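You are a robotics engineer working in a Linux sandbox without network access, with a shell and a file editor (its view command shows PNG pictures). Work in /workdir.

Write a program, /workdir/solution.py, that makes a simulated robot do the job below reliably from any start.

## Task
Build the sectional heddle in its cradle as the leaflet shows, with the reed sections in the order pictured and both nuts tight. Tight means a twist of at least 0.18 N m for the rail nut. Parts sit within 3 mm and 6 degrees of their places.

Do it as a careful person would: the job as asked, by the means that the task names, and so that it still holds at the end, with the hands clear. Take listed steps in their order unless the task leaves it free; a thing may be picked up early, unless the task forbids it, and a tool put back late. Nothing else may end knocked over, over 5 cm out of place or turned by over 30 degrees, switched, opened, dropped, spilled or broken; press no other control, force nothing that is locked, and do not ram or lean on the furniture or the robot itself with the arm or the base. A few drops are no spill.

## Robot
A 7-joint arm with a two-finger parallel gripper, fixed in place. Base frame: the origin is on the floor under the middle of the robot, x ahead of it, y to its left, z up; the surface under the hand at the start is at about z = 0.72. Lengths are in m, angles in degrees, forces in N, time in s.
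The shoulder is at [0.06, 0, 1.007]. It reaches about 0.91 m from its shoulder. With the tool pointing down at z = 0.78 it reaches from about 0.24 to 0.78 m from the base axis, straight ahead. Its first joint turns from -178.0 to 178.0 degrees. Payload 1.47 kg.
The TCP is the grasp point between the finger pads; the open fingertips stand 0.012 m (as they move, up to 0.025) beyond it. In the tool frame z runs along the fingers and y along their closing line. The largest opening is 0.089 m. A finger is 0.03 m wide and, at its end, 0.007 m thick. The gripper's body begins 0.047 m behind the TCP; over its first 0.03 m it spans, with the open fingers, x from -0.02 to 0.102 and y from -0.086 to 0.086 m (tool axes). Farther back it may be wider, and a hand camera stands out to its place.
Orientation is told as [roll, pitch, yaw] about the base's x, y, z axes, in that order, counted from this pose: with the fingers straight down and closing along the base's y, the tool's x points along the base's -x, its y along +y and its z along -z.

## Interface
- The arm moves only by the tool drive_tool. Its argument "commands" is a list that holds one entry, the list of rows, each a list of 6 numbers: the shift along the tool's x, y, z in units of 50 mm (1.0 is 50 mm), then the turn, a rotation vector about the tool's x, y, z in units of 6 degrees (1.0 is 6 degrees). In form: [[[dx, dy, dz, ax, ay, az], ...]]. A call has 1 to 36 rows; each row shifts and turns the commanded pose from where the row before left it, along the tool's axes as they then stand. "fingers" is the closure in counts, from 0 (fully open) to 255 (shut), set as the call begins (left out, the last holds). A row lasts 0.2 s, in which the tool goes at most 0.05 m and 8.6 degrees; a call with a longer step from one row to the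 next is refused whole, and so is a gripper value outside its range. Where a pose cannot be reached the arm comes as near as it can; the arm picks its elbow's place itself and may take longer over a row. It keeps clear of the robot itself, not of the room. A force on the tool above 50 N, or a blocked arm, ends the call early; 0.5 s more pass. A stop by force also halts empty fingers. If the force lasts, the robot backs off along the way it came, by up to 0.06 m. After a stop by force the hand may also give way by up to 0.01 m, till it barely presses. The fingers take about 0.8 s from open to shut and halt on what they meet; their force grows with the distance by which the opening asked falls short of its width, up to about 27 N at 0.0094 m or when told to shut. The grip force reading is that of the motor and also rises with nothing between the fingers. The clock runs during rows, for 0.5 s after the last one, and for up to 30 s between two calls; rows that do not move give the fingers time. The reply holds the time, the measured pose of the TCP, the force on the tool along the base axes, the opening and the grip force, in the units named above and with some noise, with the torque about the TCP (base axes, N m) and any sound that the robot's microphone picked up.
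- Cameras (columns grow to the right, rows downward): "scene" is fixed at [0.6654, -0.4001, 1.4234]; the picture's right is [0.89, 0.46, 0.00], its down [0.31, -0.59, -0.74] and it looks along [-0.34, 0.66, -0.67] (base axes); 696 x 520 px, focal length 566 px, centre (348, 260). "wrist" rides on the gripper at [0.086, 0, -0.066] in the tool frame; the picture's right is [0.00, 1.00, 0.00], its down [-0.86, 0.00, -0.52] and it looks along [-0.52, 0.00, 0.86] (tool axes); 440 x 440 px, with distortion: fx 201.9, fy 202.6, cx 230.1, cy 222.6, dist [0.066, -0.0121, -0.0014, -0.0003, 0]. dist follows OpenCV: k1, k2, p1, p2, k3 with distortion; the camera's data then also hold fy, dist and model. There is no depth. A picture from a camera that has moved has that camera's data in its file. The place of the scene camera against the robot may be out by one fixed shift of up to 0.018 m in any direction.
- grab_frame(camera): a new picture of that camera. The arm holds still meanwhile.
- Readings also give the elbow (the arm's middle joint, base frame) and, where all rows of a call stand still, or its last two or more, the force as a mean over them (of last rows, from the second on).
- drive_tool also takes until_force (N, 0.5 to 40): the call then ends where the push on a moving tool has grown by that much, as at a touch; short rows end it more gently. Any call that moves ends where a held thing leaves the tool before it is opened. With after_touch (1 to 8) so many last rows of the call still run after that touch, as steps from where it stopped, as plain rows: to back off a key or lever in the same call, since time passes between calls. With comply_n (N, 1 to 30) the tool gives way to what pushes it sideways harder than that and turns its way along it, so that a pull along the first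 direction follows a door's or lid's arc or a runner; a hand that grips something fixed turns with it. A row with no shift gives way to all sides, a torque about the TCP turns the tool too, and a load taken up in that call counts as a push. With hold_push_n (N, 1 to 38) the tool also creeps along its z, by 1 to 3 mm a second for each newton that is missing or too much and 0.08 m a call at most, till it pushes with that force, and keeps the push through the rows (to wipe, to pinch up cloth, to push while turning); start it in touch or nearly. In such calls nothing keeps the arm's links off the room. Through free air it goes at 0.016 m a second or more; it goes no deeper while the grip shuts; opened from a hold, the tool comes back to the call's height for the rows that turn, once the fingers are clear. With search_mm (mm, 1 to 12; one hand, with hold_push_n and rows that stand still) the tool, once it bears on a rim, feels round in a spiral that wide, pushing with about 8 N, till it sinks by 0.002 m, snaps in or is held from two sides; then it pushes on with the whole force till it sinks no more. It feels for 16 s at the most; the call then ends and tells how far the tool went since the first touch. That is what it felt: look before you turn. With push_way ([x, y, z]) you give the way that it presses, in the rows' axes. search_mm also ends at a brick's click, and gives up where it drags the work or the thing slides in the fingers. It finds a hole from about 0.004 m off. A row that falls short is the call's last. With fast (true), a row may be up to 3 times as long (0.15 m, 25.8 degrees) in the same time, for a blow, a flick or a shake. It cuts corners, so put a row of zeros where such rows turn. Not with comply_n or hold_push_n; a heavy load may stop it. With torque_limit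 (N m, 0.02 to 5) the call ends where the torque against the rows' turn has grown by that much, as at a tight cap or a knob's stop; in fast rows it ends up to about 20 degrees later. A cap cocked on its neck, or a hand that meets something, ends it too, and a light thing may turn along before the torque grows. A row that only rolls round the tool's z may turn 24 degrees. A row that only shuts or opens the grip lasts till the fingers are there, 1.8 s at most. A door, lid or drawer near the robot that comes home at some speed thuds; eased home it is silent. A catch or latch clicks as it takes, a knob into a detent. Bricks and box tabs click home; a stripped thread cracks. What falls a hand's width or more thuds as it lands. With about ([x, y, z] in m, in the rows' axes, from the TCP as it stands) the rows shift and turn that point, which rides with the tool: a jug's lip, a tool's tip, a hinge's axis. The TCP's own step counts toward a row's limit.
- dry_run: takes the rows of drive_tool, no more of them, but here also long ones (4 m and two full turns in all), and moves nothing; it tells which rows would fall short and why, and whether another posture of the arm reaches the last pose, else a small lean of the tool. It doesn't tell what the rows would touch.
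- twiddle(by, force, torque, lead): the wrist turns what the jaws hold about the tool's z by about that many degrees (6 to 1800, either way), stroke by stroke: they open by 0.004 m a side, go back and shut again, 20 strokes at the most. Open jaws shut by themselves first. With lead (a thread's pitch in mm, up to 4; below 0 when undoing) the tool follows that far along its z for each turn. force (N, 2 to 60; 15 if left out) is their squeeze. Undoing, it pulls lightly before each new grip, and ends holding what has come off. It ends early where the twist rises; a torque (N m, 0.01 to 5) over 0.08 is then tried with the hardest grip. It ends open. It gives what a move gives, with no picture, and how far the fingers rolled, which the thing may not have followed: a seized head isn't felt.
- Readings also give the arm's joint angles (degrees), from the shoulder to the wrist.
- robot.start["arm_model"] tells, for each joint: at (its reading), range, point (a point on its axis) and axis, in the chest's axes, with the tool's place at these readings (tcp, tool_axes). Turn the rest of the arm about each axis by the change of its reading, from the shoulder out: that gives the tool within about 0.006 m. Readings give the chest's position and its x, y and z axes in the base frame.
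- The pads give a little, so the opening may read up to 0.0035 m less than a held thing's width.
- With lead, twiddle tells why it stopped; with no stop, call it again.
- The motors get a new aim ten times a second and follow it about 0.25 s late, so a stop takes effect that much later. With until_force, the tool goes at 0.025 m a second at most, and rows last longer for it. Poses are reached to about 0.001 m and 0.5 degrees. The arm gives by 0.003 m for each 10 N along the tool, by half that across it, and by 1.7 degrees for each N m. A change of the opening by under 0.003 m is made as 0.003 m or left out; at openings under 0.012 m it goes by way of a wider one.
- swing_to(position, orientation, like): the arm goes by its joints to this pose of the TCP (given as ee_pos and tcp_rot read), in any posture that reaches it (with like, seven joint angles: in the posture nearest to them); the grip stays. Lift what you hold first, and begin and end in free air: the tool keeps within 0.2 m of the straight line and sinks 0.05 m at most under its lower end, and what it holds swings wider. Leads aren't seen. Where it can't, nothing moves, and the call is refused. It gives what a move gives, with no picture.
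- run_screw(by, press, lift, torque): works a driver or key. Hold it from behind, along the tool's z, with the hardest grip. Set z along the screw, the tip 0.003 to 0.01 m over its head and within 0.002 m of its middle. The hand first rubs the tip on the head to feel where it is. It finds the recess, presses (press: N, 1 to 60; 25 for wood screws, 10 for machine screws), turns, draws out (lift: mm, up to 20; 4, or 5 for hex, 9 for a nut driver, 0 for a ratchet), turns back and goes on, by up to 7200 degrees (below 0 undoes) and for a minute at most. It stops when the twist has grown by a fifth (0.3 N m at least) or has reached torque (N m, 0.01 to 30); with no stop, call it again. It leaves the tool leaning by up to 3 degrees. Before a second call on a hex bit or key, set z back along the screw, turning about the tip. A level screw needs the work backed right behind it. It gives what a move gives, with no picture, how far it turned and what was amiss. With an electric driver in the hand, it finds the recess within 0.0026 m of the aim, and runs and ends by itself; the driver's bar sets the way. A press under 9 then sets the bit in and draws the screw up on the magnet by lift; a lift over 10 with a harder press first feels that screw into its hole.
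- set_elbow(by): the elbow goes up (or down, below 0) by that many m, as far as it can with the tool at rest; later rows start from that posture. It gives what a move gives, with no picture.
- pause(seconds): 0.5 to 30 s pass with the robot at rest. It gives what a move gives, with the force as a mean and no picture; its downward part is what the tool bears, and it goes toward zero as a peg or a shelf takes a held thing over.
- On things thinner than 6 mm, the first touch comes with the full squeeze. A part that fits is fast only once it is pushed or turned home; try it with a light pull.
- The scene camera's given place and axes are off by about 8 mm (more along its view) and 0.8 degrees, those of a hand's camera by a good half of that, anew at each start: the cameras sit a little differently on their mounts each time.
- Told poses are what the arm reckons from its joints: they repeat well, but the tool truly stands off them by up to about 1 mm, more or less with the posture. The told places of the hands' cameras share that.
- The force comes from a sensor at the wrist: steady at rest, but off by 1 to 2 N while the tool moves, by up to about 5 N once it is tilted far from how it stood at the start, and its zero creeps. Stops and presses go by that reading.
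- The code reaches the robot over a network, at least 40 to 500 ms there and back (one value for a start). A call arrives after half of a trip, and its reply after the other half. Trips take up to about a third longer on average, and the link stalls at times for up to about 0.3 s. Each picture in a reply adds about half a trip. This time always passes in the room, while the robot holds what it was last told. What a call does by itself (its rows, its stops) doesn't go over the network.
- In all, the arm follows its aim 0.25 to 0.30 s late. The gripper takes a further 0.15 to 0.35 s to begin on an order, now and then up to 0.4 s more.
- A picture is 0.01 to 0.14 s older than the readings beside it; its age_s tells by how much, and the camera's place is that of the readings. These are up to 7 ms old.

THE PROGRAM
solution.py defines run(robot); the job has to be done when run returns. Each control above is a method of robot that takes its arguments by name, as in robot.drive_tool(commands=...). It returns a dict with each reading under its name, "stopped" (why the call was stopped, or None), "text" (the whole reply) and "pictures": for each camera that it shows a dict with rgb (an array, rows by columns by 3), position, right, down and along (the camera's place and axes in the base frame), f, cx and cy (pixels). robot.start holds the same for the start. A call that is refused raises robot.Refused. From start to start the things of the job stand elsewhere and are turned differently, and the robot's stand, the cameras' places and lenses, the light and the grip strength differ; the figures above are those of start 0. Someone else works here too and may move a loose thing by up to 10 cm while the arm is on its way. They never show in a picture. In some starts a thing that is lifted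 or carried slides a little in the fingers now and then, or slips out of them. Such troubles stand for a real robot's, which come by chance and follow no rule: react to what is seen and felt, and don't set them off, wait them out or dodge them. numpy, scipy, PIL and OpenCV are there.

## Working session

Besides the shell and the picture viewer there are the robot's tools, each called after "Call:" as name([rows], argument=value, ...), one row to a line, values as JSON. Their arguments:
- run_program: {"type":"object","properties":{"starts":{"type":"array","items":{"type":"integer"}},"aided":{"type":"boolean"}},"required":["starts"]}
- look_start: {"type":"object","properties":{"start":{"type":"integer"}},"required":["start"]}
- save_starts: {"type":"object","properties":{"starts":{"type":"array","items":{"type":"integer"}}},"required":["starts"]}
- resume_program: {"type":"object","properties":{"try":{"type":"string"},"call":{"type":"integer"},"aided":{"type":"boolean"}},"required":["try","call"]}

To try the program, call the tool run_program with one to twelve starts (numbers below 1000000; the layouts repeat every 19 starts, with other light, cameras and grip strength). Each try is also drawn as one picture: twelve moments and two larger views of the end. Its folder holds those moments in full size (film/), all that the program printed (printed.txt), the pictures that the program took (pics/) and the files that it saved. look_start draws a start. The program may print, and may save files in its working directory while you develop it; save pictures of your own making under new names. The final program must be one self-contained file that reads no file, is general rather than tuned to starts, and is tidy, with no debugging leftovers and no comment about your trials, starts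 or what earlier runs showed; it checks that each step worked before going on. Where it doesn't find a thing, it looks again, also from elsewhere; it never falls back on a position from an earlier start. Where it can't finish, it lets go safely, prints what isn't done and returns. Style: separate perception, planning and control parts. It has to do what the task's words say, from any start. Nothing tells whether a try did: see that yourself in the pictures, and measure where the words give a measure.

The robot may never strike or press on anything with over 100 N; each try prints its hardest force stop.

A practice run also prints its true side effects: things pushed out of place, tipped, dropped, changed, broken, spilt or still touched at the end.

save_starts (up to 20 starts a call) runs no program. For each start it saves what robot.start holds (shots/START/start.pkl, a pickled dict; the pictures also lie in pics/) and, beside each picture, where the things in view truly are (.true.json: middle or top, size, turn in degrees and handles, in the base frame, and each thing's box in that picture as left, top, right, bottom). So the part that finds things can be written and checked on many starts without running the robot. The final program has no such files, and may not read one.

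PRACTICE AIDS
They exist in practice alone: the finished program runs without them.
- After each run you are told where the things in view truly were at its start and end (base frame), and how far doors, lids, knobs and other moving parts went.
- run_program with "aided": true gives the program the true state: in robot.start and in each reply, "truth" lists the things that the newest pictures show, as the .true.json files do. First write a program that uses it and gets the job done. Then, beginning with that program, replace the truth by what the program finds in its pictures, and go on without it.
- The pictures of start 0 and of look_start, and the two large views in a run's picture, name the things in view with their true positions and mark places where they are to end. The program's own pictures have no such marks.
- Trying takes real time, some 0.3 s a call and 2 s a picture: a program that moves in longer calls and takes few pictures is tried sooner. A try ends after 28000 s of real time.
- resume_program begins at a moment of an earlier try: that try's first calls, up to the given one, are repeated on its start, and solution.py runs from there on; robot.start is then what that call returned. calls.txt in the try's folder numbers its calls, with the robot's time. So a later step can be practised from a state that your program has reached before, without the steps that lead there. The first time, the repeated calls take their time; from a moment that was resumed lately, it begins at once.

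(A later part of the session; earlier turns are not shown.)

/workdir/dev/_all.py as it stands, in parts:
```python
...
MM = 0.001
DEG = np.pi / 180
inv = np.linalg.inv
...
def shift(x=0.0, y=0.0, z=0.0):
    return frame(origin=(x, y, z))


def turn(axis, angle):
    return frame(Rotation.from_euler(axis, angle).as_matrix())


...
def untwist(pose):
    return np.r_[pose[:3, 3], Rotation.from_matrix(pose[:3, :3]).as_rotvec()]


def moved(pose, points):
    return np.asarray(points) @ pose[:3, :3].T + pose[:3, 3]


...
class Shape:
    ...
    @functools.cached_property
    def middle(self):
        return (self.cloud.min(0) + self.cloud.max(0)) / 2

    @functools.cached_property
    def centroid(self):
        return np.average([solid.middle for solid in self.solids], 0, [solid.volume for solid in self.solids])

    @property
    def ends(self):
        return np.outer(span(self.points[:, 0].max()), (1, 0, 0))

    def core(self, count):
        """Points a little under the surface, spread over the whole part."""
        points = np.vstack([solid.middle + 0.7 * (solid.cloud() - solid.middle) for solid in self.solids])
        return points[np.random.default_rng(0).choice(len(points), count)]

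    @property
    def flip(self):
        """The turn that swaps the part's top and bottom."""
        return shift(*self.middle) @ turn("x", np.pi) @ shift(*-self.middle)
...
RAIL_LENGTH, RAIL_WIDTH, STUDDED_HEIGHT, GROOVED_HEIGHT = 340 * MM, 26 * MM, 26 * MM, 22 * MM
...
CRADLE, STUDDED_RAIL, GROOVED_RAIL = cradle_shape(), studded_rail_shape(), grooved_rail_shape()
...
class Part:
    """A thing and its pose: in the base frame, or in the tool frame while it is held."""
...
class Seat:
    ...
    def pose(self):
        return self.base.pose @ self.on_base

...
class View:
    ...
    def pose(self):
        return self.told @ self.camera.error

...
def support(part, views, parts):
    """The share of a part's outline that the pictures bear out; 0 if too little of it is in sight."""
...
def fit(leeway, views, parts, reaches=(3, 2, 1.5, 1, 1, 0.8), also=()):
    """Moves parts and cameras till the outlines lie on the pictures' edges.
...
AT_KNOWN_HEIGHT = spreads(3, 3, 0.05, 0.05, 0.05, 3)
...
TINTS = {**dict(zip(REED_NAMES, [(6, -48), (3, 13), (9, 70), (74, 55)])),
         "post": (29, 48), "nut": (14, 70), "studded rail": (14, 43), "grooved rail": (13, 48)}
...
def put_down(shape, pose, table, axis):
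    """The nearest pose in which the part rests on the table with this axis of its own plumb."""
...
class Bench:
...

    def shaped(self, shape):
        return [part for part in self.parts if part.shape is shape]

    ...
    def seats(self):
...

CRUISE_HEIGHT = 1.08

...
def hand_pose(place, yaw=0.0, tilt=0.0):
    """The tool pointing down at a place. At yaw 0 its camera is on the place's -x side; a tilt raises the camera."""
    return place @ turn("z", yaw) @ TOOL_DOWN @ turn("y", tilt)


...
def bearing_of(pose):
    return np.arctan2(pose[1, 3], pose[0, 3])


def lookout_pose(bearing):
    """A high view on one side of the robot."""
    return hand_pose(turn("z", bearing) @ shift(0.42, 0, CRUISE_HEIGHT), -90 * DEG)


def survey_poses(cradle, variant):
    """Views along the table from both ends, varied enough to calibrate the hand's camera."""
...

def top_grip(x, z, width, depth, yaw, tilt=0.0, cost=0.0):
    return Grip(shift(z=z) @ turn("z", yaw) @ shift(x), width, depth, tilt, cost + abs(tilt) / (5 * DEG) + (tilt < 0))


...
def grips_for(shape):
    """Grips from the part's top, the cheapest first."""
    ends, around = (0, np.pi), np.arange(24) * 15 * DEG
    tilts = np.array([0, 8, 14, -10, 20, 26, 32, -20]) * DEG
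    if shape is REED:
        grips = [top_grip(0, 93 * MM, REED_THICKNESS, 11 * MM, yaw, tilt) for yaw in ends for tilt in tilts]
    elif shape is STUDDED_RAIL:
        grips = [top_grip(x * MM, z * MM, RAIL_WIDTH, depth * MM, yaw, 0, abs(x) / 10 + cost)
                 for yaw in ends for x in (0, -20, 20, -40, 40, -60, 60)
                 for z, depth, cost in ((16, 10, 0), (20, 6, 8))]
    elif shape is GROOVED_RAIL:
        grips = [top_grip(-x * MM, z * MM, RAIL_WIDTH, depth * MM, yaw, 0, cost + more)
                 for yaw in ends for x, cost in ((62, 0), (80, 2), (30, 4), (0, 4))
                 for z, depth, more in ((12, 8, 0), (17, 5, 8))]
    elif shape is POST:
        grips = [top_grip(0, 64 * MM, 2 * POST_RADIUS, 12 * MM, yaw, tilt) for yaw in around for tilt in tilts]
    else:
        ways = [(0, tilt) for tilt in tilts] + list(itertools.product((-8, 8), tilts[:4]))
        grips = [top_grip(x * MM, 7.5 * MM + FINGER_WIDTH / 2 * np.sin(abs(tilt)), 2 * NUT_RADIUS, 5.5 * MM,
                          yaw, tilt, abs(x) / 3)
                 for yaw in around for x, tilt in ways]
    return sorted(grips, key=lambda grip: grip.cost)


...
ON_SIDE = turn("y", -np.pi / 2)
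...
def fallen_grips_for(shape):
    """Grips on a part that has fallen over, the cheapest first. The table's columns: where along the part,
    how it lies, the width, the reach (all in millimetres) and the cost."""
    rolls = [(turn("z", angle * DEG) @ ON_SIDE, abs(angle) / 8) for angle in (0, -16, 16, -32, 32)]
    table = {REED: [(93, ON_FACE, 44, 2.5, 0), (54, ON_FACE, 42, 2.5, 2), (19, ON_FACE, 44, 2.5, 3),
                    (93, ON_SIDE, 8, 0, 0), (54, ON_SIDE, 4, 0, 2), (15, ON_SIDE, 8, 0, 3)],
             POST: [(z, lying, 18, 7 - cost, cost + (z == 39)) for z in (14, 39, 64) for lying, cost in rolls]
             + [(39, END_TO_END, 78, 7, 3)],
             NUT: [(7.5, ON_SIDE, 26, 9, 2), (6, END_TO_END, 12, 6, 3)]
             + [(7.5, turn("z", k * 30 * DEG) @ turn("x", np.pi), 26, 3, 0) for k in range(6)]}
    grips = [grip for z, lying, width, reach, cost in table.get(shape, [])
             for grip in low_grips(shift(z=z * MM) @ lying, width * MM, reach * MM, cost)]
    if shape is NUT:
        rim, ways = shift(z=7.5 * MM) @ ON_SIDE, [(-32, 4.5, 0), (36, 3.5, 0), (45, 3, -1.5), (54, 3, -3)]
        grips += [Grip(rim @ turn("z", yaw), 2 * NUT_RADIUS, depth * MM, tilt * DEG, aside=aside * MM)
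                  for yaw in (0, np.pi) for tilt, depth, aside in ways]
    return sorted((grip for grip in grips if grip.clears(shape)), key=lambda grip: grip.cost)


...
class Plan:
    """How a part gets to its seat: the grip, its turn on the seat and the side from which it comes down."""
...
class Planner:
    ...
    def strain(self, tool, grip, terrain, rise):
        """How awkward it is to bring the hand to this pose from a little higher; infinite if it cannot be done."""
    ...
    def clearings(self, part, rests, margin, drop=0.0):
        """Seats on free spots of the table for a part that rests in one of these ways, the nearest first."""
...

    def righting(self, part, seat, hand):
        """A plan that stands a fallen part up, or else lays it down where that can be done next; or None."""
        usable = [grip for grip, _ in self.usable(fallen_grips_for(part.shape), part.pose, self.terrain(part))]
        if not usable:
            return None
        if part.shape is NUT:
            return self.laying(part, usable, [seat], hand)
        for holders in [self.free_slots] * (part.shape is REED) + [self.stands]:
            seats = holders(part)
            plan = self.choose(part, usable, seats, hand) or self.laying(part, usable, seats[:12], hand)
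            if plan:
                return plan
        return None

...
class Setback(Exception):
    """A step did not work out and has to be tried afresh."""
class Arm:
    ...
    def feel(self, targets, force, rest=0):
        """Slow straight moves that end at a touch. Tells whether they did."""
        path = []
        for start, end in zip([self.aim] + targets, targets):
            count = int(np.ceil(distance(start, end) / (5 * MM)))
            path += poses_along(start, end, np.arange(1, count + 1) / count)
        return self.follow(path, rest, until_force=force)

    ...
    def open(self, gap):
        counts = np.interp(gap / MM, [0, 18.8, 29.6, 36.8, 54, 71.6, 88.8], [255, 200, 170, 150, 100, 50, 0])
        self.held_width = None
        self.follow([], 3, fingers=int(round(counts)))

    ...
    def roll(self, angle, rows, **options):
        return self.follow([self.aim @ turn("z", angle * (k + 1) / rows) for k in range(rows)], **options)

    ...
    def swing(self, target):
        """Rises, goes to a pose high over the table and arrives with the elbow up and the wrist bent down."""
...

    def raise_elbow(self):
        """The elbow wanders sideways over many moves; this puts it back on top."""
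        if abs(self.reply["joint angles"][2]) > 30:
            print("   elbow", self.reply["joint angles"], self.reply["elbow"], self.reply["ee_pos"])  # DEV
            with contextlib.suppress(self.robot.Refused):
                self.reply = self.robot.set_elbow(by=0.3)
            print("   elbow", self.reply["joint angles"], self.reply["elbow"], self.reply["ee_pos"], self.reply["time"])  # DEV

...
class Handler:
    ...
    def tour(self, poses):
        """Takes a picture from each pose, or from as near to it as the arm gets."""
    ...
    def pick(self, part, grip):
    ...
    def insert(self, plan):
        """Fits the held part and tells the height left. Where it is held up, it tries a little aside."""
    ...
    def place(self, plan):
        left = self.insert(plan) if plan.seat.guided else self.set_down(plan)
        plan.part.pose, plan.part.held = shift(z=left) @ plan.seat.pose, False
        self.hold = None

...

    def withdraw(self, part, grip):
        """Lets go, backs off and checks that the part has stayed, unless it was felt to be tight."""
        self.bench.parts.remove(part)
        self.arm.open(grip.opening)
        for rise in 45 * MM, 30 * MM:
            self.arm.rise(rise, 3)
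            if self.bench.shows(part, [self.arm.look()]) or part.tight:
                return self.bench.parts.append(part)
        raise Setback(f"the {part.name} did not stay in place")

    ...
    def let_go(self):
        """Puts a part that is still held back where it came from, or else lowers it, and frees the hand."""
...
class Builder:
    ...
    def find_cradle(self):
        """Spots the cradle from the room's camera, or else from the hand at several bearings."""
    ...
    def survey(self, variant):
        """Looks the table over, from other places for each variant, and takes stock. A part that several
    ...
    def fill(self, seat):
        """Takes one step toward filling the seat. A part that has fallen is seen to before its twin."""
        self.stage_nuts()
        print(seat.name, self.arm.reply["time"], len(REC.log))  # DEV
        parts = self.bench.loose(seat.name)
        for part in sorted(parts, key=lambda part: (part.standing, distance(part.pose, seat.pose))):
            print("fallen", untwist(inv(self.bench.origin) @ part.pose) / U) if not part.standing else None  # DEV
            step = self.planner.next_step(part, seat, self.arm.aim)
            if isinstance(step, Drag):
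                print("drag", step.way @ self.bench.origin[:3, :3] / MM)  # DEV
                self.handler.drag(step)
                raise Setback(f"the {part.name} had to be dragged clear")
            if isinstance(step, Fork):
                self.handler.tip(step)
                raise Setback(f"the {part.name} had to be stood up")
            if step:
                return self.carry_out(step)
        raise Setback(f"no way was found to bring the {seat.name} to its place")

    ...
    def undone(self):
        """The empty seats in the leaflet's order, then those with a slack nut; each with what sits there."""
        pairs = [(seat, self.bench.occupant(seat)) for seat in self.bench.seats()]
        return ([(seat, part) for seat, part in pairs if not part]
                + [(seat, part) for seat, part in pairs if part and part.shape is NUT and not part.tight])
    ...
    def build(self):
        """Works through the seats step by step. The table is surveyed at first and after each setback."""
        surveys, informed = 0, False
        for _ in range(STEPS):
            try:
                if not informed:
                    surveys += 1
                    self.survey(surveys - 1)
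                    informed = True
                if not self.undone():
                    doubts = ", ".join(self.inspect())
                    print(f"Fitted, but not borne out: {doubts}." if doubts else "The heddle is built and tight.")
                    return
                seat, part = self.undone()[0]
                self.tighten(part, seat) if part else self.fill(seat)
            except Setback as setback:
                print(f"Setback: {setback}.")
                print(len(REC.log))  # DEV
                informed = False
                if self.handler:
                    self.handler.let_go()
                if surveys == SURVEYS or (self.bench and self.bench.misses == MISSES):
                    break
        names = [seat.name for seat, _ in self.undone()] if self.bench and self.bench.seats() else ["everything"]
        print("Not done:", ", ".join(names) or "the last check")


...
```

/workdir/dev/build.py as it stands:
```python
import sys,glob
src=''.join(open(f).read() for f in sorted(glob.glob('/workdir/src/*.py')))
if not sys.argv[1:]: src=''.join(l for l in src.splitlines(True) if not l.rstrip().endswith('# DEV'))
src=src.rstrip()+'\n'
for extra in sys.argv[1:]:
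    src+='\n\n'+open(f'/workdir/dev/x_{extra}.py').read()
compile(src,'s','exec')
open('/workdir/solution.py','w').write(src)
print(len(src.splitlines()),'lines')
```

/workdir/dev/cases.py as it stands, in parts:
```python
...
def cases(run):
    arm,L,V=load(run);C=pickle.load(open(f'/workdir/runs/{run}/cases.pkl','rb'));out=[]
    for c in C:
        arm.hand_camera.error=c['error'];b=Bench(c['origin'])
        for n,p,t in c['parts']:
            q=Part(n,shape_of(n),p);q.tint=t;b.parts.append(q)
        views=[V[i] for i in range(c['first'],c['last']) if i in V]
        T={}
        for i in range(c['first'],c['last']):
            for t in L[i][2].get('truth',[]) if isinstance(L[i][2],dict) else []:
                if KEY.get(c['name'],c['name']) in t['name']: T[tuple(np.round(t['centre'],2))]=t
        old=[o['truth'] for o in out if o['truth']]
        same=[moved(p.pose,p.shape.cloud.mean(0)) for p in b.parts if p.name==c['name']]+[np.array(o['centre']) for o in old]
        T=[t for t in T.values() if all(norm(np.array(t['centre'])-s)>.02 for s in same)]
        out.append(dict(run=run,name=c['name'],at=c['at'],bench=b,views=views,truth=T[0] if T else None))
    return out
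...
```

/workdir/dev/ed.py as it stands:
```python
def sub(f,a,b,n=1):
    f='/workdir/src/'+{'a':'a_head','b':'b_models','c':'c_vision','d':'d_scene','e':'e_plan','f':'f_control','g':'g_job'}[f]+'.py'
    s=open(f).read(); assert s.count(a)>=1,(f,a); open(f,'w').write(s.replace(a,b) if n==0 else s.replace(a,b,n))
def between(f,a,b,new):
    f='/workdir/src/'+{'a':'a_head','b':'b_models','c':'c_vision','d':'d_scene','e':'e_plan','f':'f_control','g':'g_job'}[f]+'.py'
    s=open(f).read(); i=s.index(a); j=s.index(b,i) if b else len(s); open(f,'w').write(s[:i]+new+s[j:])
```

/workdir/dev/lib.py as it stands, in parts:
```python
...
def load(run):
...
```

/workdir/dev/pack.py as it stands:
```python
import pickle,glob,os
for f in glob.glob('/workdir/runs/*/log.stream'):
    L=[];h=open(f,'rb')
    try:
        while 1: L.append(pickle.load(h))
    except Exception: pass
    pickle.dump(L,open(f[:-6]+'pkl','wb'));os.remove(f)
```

```bash
cd /workdir && cat > /tmp/e1.py <<'E'
import sys; sys.path.insert(0,'/workdir/dev')
from ed import *
sub('b','''    @property
    def flip(self):
        """The turn that swaps the part's top and bottom."""
        return shift(*self.middle) @ turn("x", np.pi) @ shift(*-self.middle)
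''','''    def rolled(self, quarters):
        """So many quarter turns about the x axis through the part's middle."""
        return shift(*self.middle) @ turn("x", quarters * np.pi / 2) @ shift(*-self.middle)

    @property
    def flip(self):
        return self.rolled(2)
''')
sub('e','''def top_grip(x, z,''','''class RollingGrip(Grip):
    """A shallow grip on the grooved rail, from the face that is so many quarter turns from its top. It leaves
    room for leaning the rail on an edge till it tips over."""

    tipping, most_roll = 52 * DEG, 55 * DEG

    def __init__(self, quarters, yaw):
        width, height = np.roll([RAIL_WIDTH, GROOVED_HEIGHT], quarters)
        face = GROOVED_RAIL.rolled(quarters) @ shift(z=(GROOVED_HEIGHT + height) / 2)
        super().__init__(face @ turn("z", yaw), width, 7 * MM, 0, slack=8 * MM)


def top_grip(x, z,''')
sub('e','''    rolls = [(turn("z", angle * DEG) @ ON_SIDE''','''    if shape is GROOVED_RAIL:
        return [RollingGrip(quarters, yaw) for quarters in (1, 2, 3) for yaw in (0, np.pi)]
    rolls = [(turn("z", angle * DEG) @ ON_SIDE''')
sub('e','''    def righting(self, part, seat, hand):
        """A plan that stands a fallen part up, or else lays it down where that can be done next; or None."""
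        usable = [grip for grip, _ in self.usable(fallen_grips_for(part.shape), part.pose, self.terrain(part))]
        if not usable:
            return None
''','''    def rolling(self, rail, usable):
        """A plan that leans the grooved rail toward the robot, well inside the table's edge, or None."""
        terrain, ways = self.terrain(rail), []
        for grip in usable:
            plumb = hand_pose(np.eye(4), np.pi * ((terrain.to_table @ rail.pose @ grip.tool)[0, 0] > 0))
            for seat in self.clearings(rail, [turn("x", grip.tipping) @ plumb @ inv(grip.tool)], 30 * MM):
                tools = [shift(*way) @ seat.pose @ grip.tool for way in (np.zeros(3), self.bench.frontward * TIP_WAY)]
                if (terrain.to_table @ tools[0])[1, 3] > -0.125:
                    ways.append((max(self.strain(tool, grip, terrain, 45 * MM) for tool in tools), grip, seat))
        cost, grip, seat = min(ways, key=lambda way: way[0], default=(np.inf, None, None))
        return Plan(rail, grip, seat, np.eye(4), np.eye(4)) if cost < np.inf else None

    def righting(self, part, seat, hand):
        """A plan that stands a fallen part up, or else lays it down where that can be done next; or None."""
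        usable = [grip for grip, _ in self.usable(fallen_grips_for(part.shape), part.pose, self.terrain(part))]
        if not usable:
            return None
        if part.shape is GROOVED_RAIL:
            return self.rolling(part, usable)
''')
sub('e','CRUISE_HEIGHT = 1.08','CRUISE_HEIGHT, TIP_WAY = 1.08, 25 * MM')
sub('d','''    def shaped(self, shape):''','''    @property
    def frontward(self):
        return -self.origin[:3, 1]

    def shaped(self, shape):''')
sub('f','''    def withdraw(self, part, grip):''','''    def roll_over(self, plan):
        """Leans the grooved rail on an edge and tips it with the upper finger. It has to be found anew afterwards."""
        self.pick(plan.part, plan.grip)
        self.place(plan)
        self.bench.parts.remove(plan.part)
        self.arm.open(plan.grip.opening)
        self.arm.feel([shift(*self.bench.frontward * TIP_WAY) @ self.arm.aim], 6)

    def withdraw(self, part, grip):''')
sub('f','''    def raise_elbow(self):''','''    def unwind(self):
        """Moves close to the robot can leave its joints wound against each other; a swing undoes that."""
        if abs(self.reply["joint angles"][2]) > 70:
            print("   unwind", self.reply["joint angles"])  # DEV
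            self.swing(lookout_pose(bearing_of(self.aim)))

    def raise_elbow(self):''')
sub('g','''            if step:
''','''            if step and isinstance(step.grip, RollingGrip):
                self.handler.roll_over(step)
                raise Setback(f"the {part.name} had to be rolled over")
            if step:
''')
sub('g','''                seat, part = self.undone()[0]
''','''                seat, part = self.undone()[0]
                self.arm.unwind()
''')
E
python3 /tmp/e1.py && cat > dev/x_roll.py <<'E'
import pickle as _pk2
def run(robot):
    b=Builder(robot);b.find_cradle();b.survey(0);h=b.handler;arm=b.arm;B=b.bench;cases=[]
    b.fill(B.seats()[0])
    rail=B.shaped(GROOVED_RAIL)[0]
    for k in range(4):
        grips=[g for g,_ in b.planner.usable([RollingGrip(q,y) for q in range(4) for y in (0,np.pi)],rail.pose,b.planner.terrain(rail))]
        plan=b.planner.rolling(rail,grips);print('roll',k,len(grips),plan and untwist(plan.seat.on_base)/U,len(REC.log))
        if not plan: return
        h.roll_over(plan);h.let_go()
        guess=put_down(GROOVED_RAIL,shift(*B.frontward*8*MM)@plan.seat.pose,B.origin,np.abs(plan.seat.pose[2,:3]).argmax())
        a=len(REC.log);poses=survey_poses(B.origin,k+1);arm.swing(poses[0]);views=h.tour(poses)
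        cases.append(dict(name=rail.name,at=guess,first=a,last=len(REC.log),error=arm.hand_camera.error,origin=B.origin,parts=[(p.name,p.pose,p.tint) for p in B.parts]))
        _pk2.dump(cases,open('cases.pkl','wb'))
        trials=[]
        for y in range(-24,25,3):
            t=Part(rail.name,GROOVED_RAIL,shift(*B.frontward*y*MM)@guess);fit({t:AT_KNOWN_HEIGHT},views,B.parts,(5,3,2,1.5,1,1));trials.append((support(t,views,B.parts),y,t))
        s,y,rail=max(trials,key=lambda t:t[0]);print('found',s,y,untwist(inv(B.origin)@rail.pose)/U);rail.tint=np.array(TINTS[rail.name]);B.parts.append(rail)
E
python3 dev/build.py roll rec && python3 dev/lint.py; cat dev/x_railonly.py dev/cases.py | head -40
```

```text
2530 lines
unused arg skin spacing
unused arg hidden own
unused genexpr k
unused slopes pixels
unused slopes normals
unused arg fit views
unused arg fit parts
unused attitudes_of spins
unused arg looks_like_cradle pose
unused arg looks_like_cradle views
unused looks_like_cradle xs
unused arg seats_in top_rail
unused arg shaped shape
unused arg others part
unused arg loose name
unused loose fitted
unused arg upright_trials shape
unused place_leaflet local
unused arg inspection_poses cradle
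unused grips_for ways
unused fallen_grips_for rolls
unused fallen_grips_for rim
unused fallen_grips_for ways
unused arg aside seat
unused turns x
unused turns y
unused turns flips
unused free_slots terrain
unused stands terrain
unused stands grips
unused arg relocation clear_of
unused arg laying holders
unused arg roll angle
undefined survey REC
undefined stage_nuts REC
undefined fill REC
unused inspect views
undefined build REC
undefined run REC
RAIL_ONLY=True
from lib import *
SH={'reed':REED,'post':POST,'nut':NUT,'cradle':CRADLE,'rack':RACK,'leaflet':LEAFLET,'peg':PEG,'studded rail':STUDDED_RAIL,'grooved rail':GROOVED_RAIL}
def shape_of(n): return SH.get(n) or SH[n.split()[-1]]
KEY={'post':'end post','nut':'rail nut'}
def cases(run):
    arm,L,V=load(run);C=pickle.load(open(f'/workdir/runs/{run}/cases.pkl','rb'));out=[]
    for c in C:
        arm.hand_camera.error=c['error'];b=Bench(c['origin'])
        for n,p,t in c['parts']:
            q=Part(n,shape_of(n),p);q.tint=t;b.parts.append(q)
        views=[V[i] for i in range(c['first'],c['last']) if i in V]
        T={}
        for i in range(c['first'],c['last']):
            for t in L[i][2].get('truth',[]) if isinstance(L[i][2],dict) else []:
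                if KEY.get(c['name'],c['name']) in t['name']: T[tuple(np.round(t['centre'],2))]=t
        old=[o['truth'] for o in out if o['truth']]
        same=[moved(p.pose,p.shape.cloud.mean(0)) for p in b.parts if p.name==c['name']]+[np.array(o['centre']) for o in old]
        T=[t for t in T.values() if all(norm(np.array(t['centre'])-s)>.02 for s in same)]
        out.append(dict(run=run,name=c['name'],at=c['at'],bench=b,views=views,truth=T[0] if T else None))
    return out
RUNS=[f'013_start{s}' for s in (0,3,5,8)]+[f'014_start{s}' for s in (0,2,5,7,8)]
def close_views(c,n=2,half=.085):
    p=np.array(c['truth']['centre']);ok=[]
    for v in c['views']:
        px=v.project(p[None])[0];d=norm(v.pose[:3,3]-p)
        if v.inside(px,50) and px[1]<330 and not v.hidden(p[None]+(0,0,.01),c['bench'].parts)[0]: ok.append((d,v,px))
    ok.sort(key=lambda x:x[0]);return ok[:n]
def crop(im,px,r,s=1,out=300):
    M=np.array([[1,0,-(px[0]-r)*s],[0,1,-(px[1]-r)*s]],float)*out/(2*r*s)
    return cv2.warpAffine(im,M,(out,out),flags=cv2.INTER_CUBIC)
if __name__=='__main__':
    ims=[];lab=[]
    for run in RUNS[:4]:
        for k,c in enumerate(cases(run)):
            t=c['truth'];o=inv(c['bench'].origin)
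            if not t: print(run,k,c['name'],'no truth');continue
            print(run,k,c['name'],'at',moved(o,c['at'][:3,3])/MM,'->',moved(o,t['centre'])/MM,t['tilt'],t['foot_top_z'])
            if 'reed' in c['name']:
                cv=close_views(c)
```

Call:
run_program(starts=[0,3,5,8], aided=true)

```text
start 0: the program ran to its end; ended at 128 s after 60 calls; force stops 0; side effects: none; picture: runs/041_start0/film.png
truly, at the start (base frame, m): studded rail middle [0.453, 0.405, 0.789], turned -41.0 degrees; blue reed section middle [0.24, 0.502, 0.775], turned -45.0 degrees; white reed section middle [0.668, 0.181, 0.775], turned -45.0 degrees; yellow reed section middle [0.134, 0.396, 0.775], turned -45.0 degrees; yellow reed section middle [0.562, 0.074, 0.775], turned -45.0 degrees; white reed section middle [0.293, 0.555, 0.775], turned -45.0 degrees; blue reed section middle [0.509, 0.021, 0.775], turned -45.0 degrees; end post middle [0.177, 0.587, 0.759], turned -45.0 degrees; end post middle [0.7, 0.064, 0.759], turned -45.0 degrees; grooved rail middle [0.32, 0.211, 0.731], turned 146.0 degrees; rail nut middle [0.105, 0.529, 0.726], turned -154.0 degrees; rail nut middle [0.681, 0.023, 0.726], turned -113.0 degrees; red reed section middle [0.187, 0.449, 0.775], turned -45.0 degrees; heddle cradle middle [0.417, 0.304, 0.73], turned -45.0 degrees
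truly, at the end (base frame, m): studded rail middle [0.418, 0.304, 0.797], turned -45.0 degrees; blue reed section middle [0.24, 0.502, 0.775], turned -45.0 degrees; white reed section middle [0.668, 0.181, 0.775], turned -45.0 degrees; yellow reed section middle [0.134, 0.396, 0.775], turned -45.0 degrees; yellow reed section middle [0.562, 0.074, 0.775], turned -45.0 degrees; white reed section middle [0.293, 0.555, 0.775], turned -45.0 degrees; blue reed section middle [0.509, 0.021, 0.775], turned -45.0 degrees; end post middle [0.177, 0.587, 0.759], turned -45.0 degrees; end post middle [0.7, 0.064, 0.759], turned -45.0 degrees; grooved rail middle [0.32, 0.211, 0.731], turned 146.0 degrees; rail nut middle [0.105, 0.529, 0.726], turned -154.0 degrees; rail nut middle [0.681, 0.023, 0.726], turned -113.0 degrees; heddle cradle middle [0.417, 0.304, 0.73], turned -45.0 degrees; sectional heddle leaflet middle [0.577, 0.483, 0.853], turned -44.0 degrees; red reed section middle [0.615, 0.128, 0.775], turned -45.0 degrees; red reed section middle [0.187, 0.449, 0.775], turned -45.0 degrees

cpu 25 calls 61 peak MB 220

start 3: the program ran to its end; ended at 122 s after 54 calls; force stops 0; side effects: none; picture: runs/041_start3/film.png
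truly, at the start (base frame, m): studded rail middle [0.539, 0.079, 0.789], turned -87.0 degrees; blue reed section middle [0.475, 0.385, 0.775], turned -90.0 degrees; white reed section middle [0.55, -0.145, 0.775], turned -90.0 degrees; yellow reed section middle [0.325, 0.385, 0.775], turned -90.0 degrees; yellow reed section middle [0.4, -0.145, 0.775], turned -90.0 degrees; white reed section middle [0.55, 0.385, 0.775], turned -90.0 degrees; blue reed section middle [0.325, -0.145, 0.775], turned -90.0 degrees; end post middle [0.49, 0.49, 0.759], turned -90.0 degrees; end post middle [0.49, -0.25, 0.759], turned -90.0 degrees; grooved rail middle [0.36, 0.074, 0.731], turned -96.0 degrees; rail nut middle [0.579, 0.464, 0.726], turned -127.0 degrees; rail nut middle [0.389, -0.227, 0.726], turned 135.0 degrees; red reed section middle [0.475, -0.145, 0.775], turned -90.0 degrees; heddle cradle middle [0.46, 0.12, 0.73], turned -90.0 degrees; sectional heddle leaflet middle [0.704, 0.12, 0.853], turned -90.0 degrees
truly, at the end (base frame, m): studded rail middle [0.46, 0.119, 0.797], turned -90.0 degrees; blue reed section middle [0.475, 0.385, 0.775], turned -90.0 degrees; yellow reed section middle [0.325, 0.385, 0.775], turned -90.0 degrees; yellow reed section middle [0.4, -0.145, 0.775], turned -90.0 degrees; white reed section middle [0.55, 0.385, 0.775], turned -90.0 degrees; blue reed section middle [0.325, -0.145, 0.775], turned -90.0 degrees; end post middle [0.49, 0.49, 0.759], turned -90.0 degrees; end post middle [0.49, -0.25, 0.759], turned -90.0 degrees; grooved rail middle [0.36, 0.074, 0.731], turned -96.0 degrees; rail nut middle [0.579, 0.464, 0.726], turned -127.0 degrees; rail nut middle [0.389, -0.227, 0.726], turned 135.0 degrees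; heddle cradle middle [0.46, 0.12, 0.73], turned -90.0 degrees; sectional heddle leaflet middle [0.704, 0.12, 0.853], turned -90.0 degrees; red reed section middle [0.475, -0.145, 0.775], turned -90.0 degrees; red reed section middle [0.4, 0.385, 0.775], turned -90.0 degrees

cpu 25 calls 55 peak MB 221

start 5: the program ran to its end; ended at 455 s after 217 calls; force stops 0; side effects: sh upper is still touched; picture: runs/041_start5/film.png
truly, at the start (base frame, m): studded rail middle [0.421, 0.52, 0.789], turned -45.0 degrees; blue reed section middle [0.169, 0.644, 0.775], turned -45.0 degrees; white reed section middle [0.597, 0.322, 0.775], turned -45.0 degrees; yellow reed section middle [0.063, 0.537, 0.775], turned -45.0 degrees; yellow reed section middle [0.491, 0.216, 0.775], turned -45.0 degrees; white reed section middle [0.222, 0.697, 0.775], turned -45.0 degrees; blue reed section middle [0.438, 0.163, 0.775], turned -45.0 degrees; end post middle [0.106, 0.728, 0.759], turned -45.0 degrees; end post middle [0.629, 0.205, 0.759], turned -45.0 degrees; grooved rail middle [0.253, 0.385, 0.731], turned 126.0 degrees; rail nut middle [0.319, 0.562, 0.726], turned 128.0 degrees; rail nut middle [0.575, 0.126, 0.726], turned -6.0 degrees; heddle cradle middle [0.346, 0.446, 0.73], turned -45.0 degrees; red reed section middle [0.116, 0.59, 0.775], turned -45.0 degrees; red reed section middle [0.544, 0.269, 0.775], turned -45.0 degrees
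truly, at the end (base frame, m): studded rail middle [0.347, 0.446, 0.797], turned -45.0 degrees; blue reed section middle [0.169, 0.644, 0.775], turned -45.0 degrees; white reed section middle [0.597, 0.322, 0.775], turned -45.0 degrees; yellow reed section middle [0.063, 0.537, 0.775], turned -45.0 degrees; yellow reed section middle [0.491, 0.216, 0.775], turned -45.0 degrees; white reed section middle [0.222, 0.697, 0.775], turned -45.0 degrees; blue reed section middle [0.438, 0.163, 0.775], turned -45.0 degrees; end post middle [0.106, 0.728, 0.759], turned -45.0 degrees; end post middle [0.629, 0.205, 0.759], turned -45.0 degrees; grooved rail middle [0.276, 0.416, 0.731], turned 135.0 degrees; rail nut middle [0.021, 0.629, 0.726], turned 53.0 degrees; rail nut middle [0.575, 0.126, 0.726], turned -6.0 degrees; heddle cradle middle [0.346, 0.446, 0.73], turned -45.0 degrees; red reed section middle [0.116, 0.59, 0.775], turned -45.0 degrees; red reed section middle [0.544, 0.269, 0.775], turned -45.0 degrees; sectional heddle leaflet middle [0.519, 0.618, 0.853], turned -45.0 degrees
, grip)
    ~~~~~~~~~~^^^^^^^^^^^^
  File "solution.py", line 2131, in reach
    self.arm.close(grip.width)
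    ~~~~~~~~~~~~~~^^^^^^^^^^^^
  File "solution.py", line 1996, in close
    self.follow([], 5, fingers=255)
    ~~~~~~~~~~~^^^^^^^^^^^^^^^^^^^^
  File "solution.py", line 1949, in follow
    touched = self.drive([untwist(inv(a) @ b) / spreads(50, 50, 50, 6, 6, 6)
                          for a, b in zip([self.aim] + chunk, chunk)], **options)
  File "solution.py", line 1934, in drive
    raise Setback("the part is not in the fingers")
<run_path>.Setback: the part is not in the fingers


cpu 42 calls 218 peak MB 221

start 8: the program ran to its end; ended at 120 s after 55 calls; force stops 0; side effects: none; picture: runs/041_start8/film.png
truly, at the start (base frame, m): studded rail middle [0.54, -0.086, 0.789], turned -87.0 degrees; blue reed section middle [0.475, 0.185, 0.775], turned -90.0 degrees; white reed section middle [0.55, -0.345, 0.775], turned -90.0 degrees; yellow reed section middle [0.325, 0.185, 0.775], turned -90.0 degrees; yellow reed section middle [0.4, -0.345, 0.775], turned -90.0 degrees; white reed section middle [0.55, 0.185, 0.775], turned -90.0 degrees; blue reed section middle [0.325, -0.345, 0.775], turned -90.0 degrees; end post middle [0.49, 0.29, 0.759], turned -90.0 degrees; end post middle [0.49, -0.45, 0.759], turned -90.0 degrees; grooved rail middle [0.31, -0.111, 0.731], turned -86.0 degrees; rail nut middle [0.34, 0.267, 0.726], turned -160.0 degrees; rail nut middle [0.486, -0.51, 0.726], turned -72.0 degrees; red reed section middle [0.4, 0.185, 0.775], turned -90.0 degrees; heddle cradle middle [0.46, -0.08, 0.73], turned -90.0 degrees
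truly, at the end (base frame, m): studded rail middle [0.46, -0.08, 0.797], turned -90.0 degrees; blue reed section middle [0.475, 0.185, 0.775], turned -90.0 degrees; white reed section middle [0.55, -0.345, 0.775], turned -90.0 degrees; yellow reed section middle [0.325, 0.185, 0.775], turned -90.0 degrees; yellow reed section middle [0.4, -0.345, 0.775], turned -90.0 degrees; blue reed section middle [0.325, -0.345, 0.775], turned -90.0 degrees; end post middle [0.49, 0.29, 0.759], turned -90.0 degrees; end post middle [0.49, -0.45, 0.759], turned -90.0 degrees; grooved rail middle [0.31, -0.111, 0.731], turned -86.0 degrees; rail nut middle [0.34, 0.267, 0.726], turned -160.0 degrees; rail nut middle [0.486, -0.51, 0.726], turned -72.0 degrees; heddle cradle middle [0.46, -0.08, 0.73], turned -90.0 degrees; sectional heddle leaflet middle [0.704, -0.08, 0.853], turned -90.0 degrees; red reed section middle [0.475, -0.345, 0.775], turned -90.0 degrees; red reed section middle [0.4, 0.185, 0.775], turned -90.0 degrees

cpu 24 calls 56 peak MB 221
```

```bash
cd /workdir && python3 dev/pack.py; for s in 0 3 5 8; do echo == $s; grep -v "hold\|confirm\|miss\|left\|rim" runs/041_start$s/out.txt | cut -c1-200 | tail -22; done
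```

```text
== 0
   elbow [40.4, 14.7, -35.5, 108.0, 10.1, 60.2, -44.9] [0.168, 0.052, 1.2801] [0.5793, 0.0723, 0.9295]
   elbow [40.4, 14.7, -35.5, 108.0, 10.1, 60.2, -44.9] [0.168, 0.052, 1.2801] [0.5793, 0.0723, 0.9295] 38.3
   elbow [56.1, 19.7, -52.6, 112.5, 5.1, 45.9, 48.0] [0.167, 0.0839, 1.2721] [0.6136, 0.0371, 0.9201]
   elbow [45.7, 16.3, -40.9, 112.5, -1.9, 45.8, 52.8] [0.1689, 0.0619, 1.277] [0.6137, 0.0371, 0.9201] 45.4
leaflet 0.13810523046816386 55 59
survey 30 [ 2.52 -1.53 10.9  -0.15  0.22  0.36]
[('cradle', 0, 0, 0, 0.9), ('studded rail', -46, 96, 0, 0.94), ('grooved rail', -2, -135, -1, 0.96), ('leaflet', 0, 138, 0, 0.0), ('yellow reed', 265, -60, 2, 0.76, 11, 67), ('red reed', 265, 15, 2, 0
studded rail 63.6 30
   grip studded rail 4 0 0 [ 0.    0.   31.42] to [ 0.    0.02  7.98 -0.16  0.   -0.  ]
   closed 0.026 [ 0.2   0.15 -0.07 -0.13  0.01 -0.1 ]
   [56] drive_tool stopped: stopped in row 3: the force on the tool changed by as much as was asked; the commanded pose now lies on the row's line, as far along as the tool got F=[-1.6, 0.8, -1.4]
   shows studded rail 0.97 [-0.38  0.07 -0.22  0.08 -0.16 -0.07] 
roll 0 2 None 61
== 3
   elbow [-0.6, -12.2, 36.4, 138.6, -10.1, 62.9, 129.7] [0.0401, 0.0309, 1.3019] [0.3671, 0.1603, 0.9009]
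   elbow [-0.6, -12.2, 36.4, 138.6, -10.1, 62.9, 129.7] [0.0401, 0.0309, 1.3019] [0.3671, 0.1603, 0.9009] 53.5
   elbow [7.3, 18.1, 39.5, 108.4, -13.2, 58.4, 141.8] [0.1839, 0.049, 1.273] [0.4449, 0.3608, 0.909]
   elbow [39.7, 14.4, 3.7, 108.7, -0.8, 57.3, 133.1] [0.1531, 0.0811, 1.2779] [0.4448, 0.3611, 0.9092] 59.2
leaflet 0.1444022987651987 90 93
survey 30 [-2.28  0.96 -3.26 -0.01  0.32  0.19]
[('cradle', 0, 0, 0, 0.87), ('studded rail', 41, 78, 0, 0.92), ('grooved rail', 45, -100, 0, 0.94), ('leaflet', 0, 144, 0, 0.0), ('white reed', -265, 90, 2, 0.66, 2, 6), ('red reed', 265, 15, 2, 0.66,
studded rail 64.5 30
   grip studded rail 3 0 0 [ 0.    0.   31.42] to [-0.08  0.    7.82  0.   -0.04 -0.  ]
   closed 0.0258 [-0.38  0.15  0.02 -0.15  0.08 -0.04]
   [50] drive_tool stopped: stopped in row 3: the force on the tool changed by as much as was asked; the commanded pose now lies on the row's line, as far along as the tool got F=[-0.4, 0.1, -0.9]
   shows studded rail 0.9 [-0.81 -0.33  0.11 -0.45 -0.12  0.04] 
roll 0 2 None 55
== 5
                                          ~~~~^^^^^
  File "solution.py", line 2491, in run
    h.roll_over(plan);h.let_go()
    ~~~~~~~~~~~^^^^^^
  File "solution.py", line 2283, in roll_over
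    self.pick(plan.part, plan.grip)
    ~~~~~~~~~^^^^^^^^^^^^^^^^^^^^^^
  File "solution.py", line 2139, in pick
    self.reach(part, grip)
    ~~~~~~~~~~^^^^^^^^^^^^
  File "solution.py", line 2131, in reach
    self.arm.close(grip.width)
    ~~~~~~~~~~~~~~^^^^^^^^^^^^
  File "solution.py", line 1996, in close
    self.follow([], 5, fingers=255)
    ~~~~~~~~~~~^^^^^^^^^^^^^^^^^^^^
  File "solution.py", line 1949, in follow
    touched = self.drive([untwist(inv(a) @ b) / spreads(50, 50, 50, 6, 6, 6)
                          for a, b in zip([self.aim] + chunk, chunk)], **options)
  File "solution.py", line 1934, in drive
    raise Setback("the part is not in the fingers")
<run_path>.Setback: the part is not in the fingers
== 8
   elbow [-8.5, 7.6, -37.7, 115.9, 5.6, 58.0, -49.5] [0.1351, -0.044, 1.2921] [0.4088, -0.3454, 0.9299]
   elbow [-8.5, 7.6, -37.7, 115.9, 5.6, 58.0, -49.5] [0.1351, -0.044, 1.2921] [0.4087, -0.3454, 0.9299] 38.5
   elbow [6.0, 11.0, -53.0, 120.6, -2.6, 42.0, 45.8] [0.1513, -0.0329, 1.2891] [0.409, -0.3943, 0.9197]
   elbow [6.0, 11.0, -53.0, 120.6, -2.6, 42.0, 45.8] [0.1513, -0.0329, 1.2891] [0.4091, -0.3943, 0.9197] 45.1
   elbow [-1.6, 18.3, -40.7, 108.8, 26.5, 71.9, 35.7] [0.189, -0.0381, 1.273] [0.4673, -0.254, 0.9003]
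   elbow [-22.0, 14.9, -17.7, 109.3, 19.5, 69.5, 40.7] [0.169, -0.061, 1.277] [0.4672, -0.2542, 0.9004] 50.2
leaflet 0.14413586696831254 89 92
survey 31 [ 1.67  1.82 -5.12  0.15 -0.33  0.45]
[('cradle', 0, 0, 0, 0.86), ('studded rail', 6, 80, -1, 0.9), ('grooved rail', 30, -150, 0, 0.87), ('leaflet', 0, 144, 0, 0.0), ('rack', 265, -22, -1, 0.73), ('rack', -265, -22, -1, 0.7), ('post', -37
studded rail 63.8 31
   grip studded rail 3 0 0 [ 0.    0.   31.42] to [-0.02 -0.01  8.    0.01  0.01 -0.01]
   closed 0.026 [-1.05 -0.06  0.06  0.25  0.08 -0.02]
   [51] drive_tool stopped: stopped in row 3: the force on the tool changed by as much as was asked; the commanded pose now lies on the row's line, as far along as the tool got F=[-1.1, 0.7, 0.5]
   shows studded rail 0.87 [ 0.61 -0.31  0.2   0.1  -0.2  -0.07] 
roll 0 0 None 56
```

View /workdir/runs/041_start5/film.png

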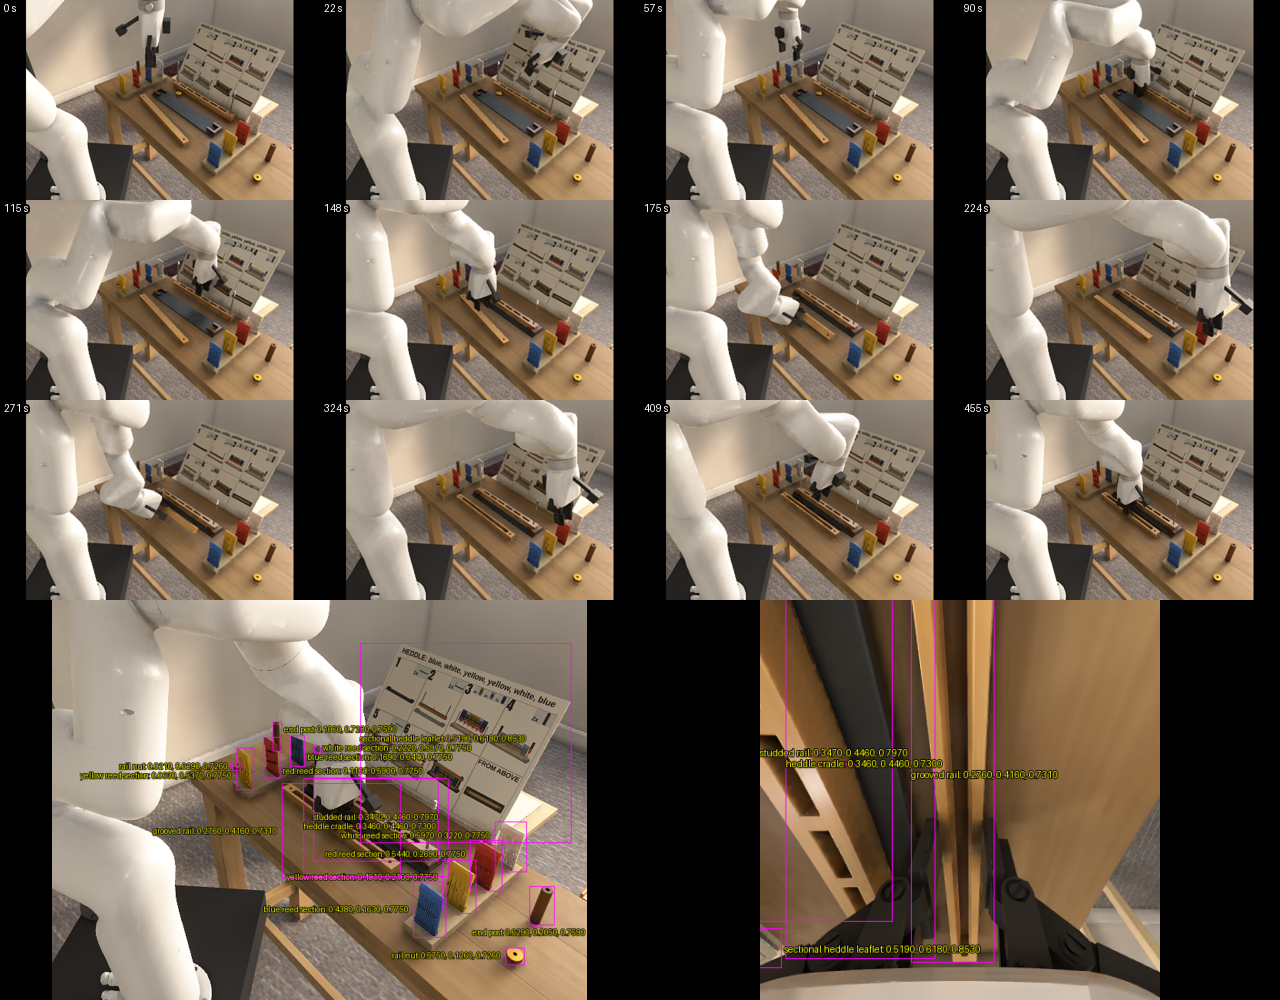

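```bash
cd /workdir && grep -v "hold\|miss\|left\|rim" runs/041_start5/out.txt | cut -c1-160 | grep -n "roll\|found\|closed\|stopped" ; cat > /tmp/t1.py <<'E'
import sys; sys.path.insert(0,'/workdir/dev')
from cases import *
arm,L,V=load('041_start5');C=pickle.load(open('/workdir/runs/041_start5/cases.pkl','rb'))
ims=[]
for c in C[:2]:
    arm.hand_camera.error=c['error']
    views=[V[i] for i in range(c['first'],c['last']) if i in V]
    for i in range(c['first'],c['last']):
        T=[t for t in (L[i][2].get('truth',[]) if isinstance(L[i][2],dict) else []) if 'grooved' in t['name']]
        if T: t=T[0]
    print(t, moved(inv(c['origin']),t['centre'])/MM, moved(inv(c['origin']),moved(c['at'],GROOVED_RAIL.middle))/MM)
    ims+=[views[k].rgb[...,::-1] for k in (4,5,9,10)]
cv2.imwrite('/workdir/v/v.png',np.vstack([np.hstack(ims[:4]),np.hstack(ims[4:])]))
E
python3 /tmp/t1.py
```

```text
9:   closed 0.0255 [-0.34 -0.26  0.99 -0.04 -0.11  0.28]
10:   [41] drive_tool stopped: stopped in row 11: the force on the tool changed by as much as was asked; the commanded pose now lies on the row's line, as far alon
15:   closed 0.026 [ 0.15  0.25  0.47  0.05 -0.02 -0.15]
19:   [68] drive_tool stopped: stopped in row 3: the force on the tool changed by as much as was asked; the commanded pose now lies on the row's line, as far along
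21:roll 0 2 [-30.   -91.33  10.24   0.   -78.91 161.78] 73
23:   closed 0.026 [-0.31  0.2   0.38 -0.1   0.14  0.02]
24:   [86] drive_tool stopped: stopped in row 6: the force on the tool changed by as much as was asked; the commanded pose now lies on the row's line, as far along
25:found 0.86836036880778 6 [ -29.35 -100.85   13.     -0.24  127.12 -127.28]
26:roll 1 2 [ -30.    -78.23   25.34   -0.   -170.19   58.6 ] 119
28:   closed 0.022 [ 0.01  0.12  0.84 -0.26  0.29  0.25]
29:   [132] drive_tool stopped: stopped in row 7: the force on the tool changed by as much as was asked; the commanded pose now lies on the row's line, as far alon
30:found 0.962034955307256 6 [ -29.12  -96.24   22.     -0.   -180.      0.09]
31:roll 2 2 [ -30.    -93.67   23.79   -0.   -161.78  -78.91] 165
33:   closed 0.026 [-0.86  0.17 -0.09  0.13  0.2  -0.04]
34:   [178] drive_tool stopped: stopped in row 7: the force on the tool changed by as much as was asked; the commanded pose now lies on the row's line, as far alon
37:found 0.40336841323873557 -24 [-28.98 -81.44  12.99  -0.   127.29 127.26]
38:roll 3 2 [-30.   -91.77   8.     0.    58.6  170.19] 212
46:    h.roll_over(plan);h.let_go()
48:  File "solution.py", line 2283, in roll_over
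{'name': 'grooved rail', 'centre': [0.247, 0.387, 0.733], 'size': [0.34, 0.026, 0.022], 'yaw': 135.0, 'tilt': 90, 'foot_top_z': [0.72, 0.746]} [ -28.48 -112.57   13.25] [ -29.79 -108.29   13.  ]
{'name': 'grooved rail', 'centre': [0.258, 0.398, 0.731], 'size': [0.34, 0.026, 0.022], 'yaw': 135.0, 'tilt': 180, 'foot_top_z': [0.72, 0.742]} [-28.48 -97.01  11.28] [-29.82 -93.29  11.  ]
```

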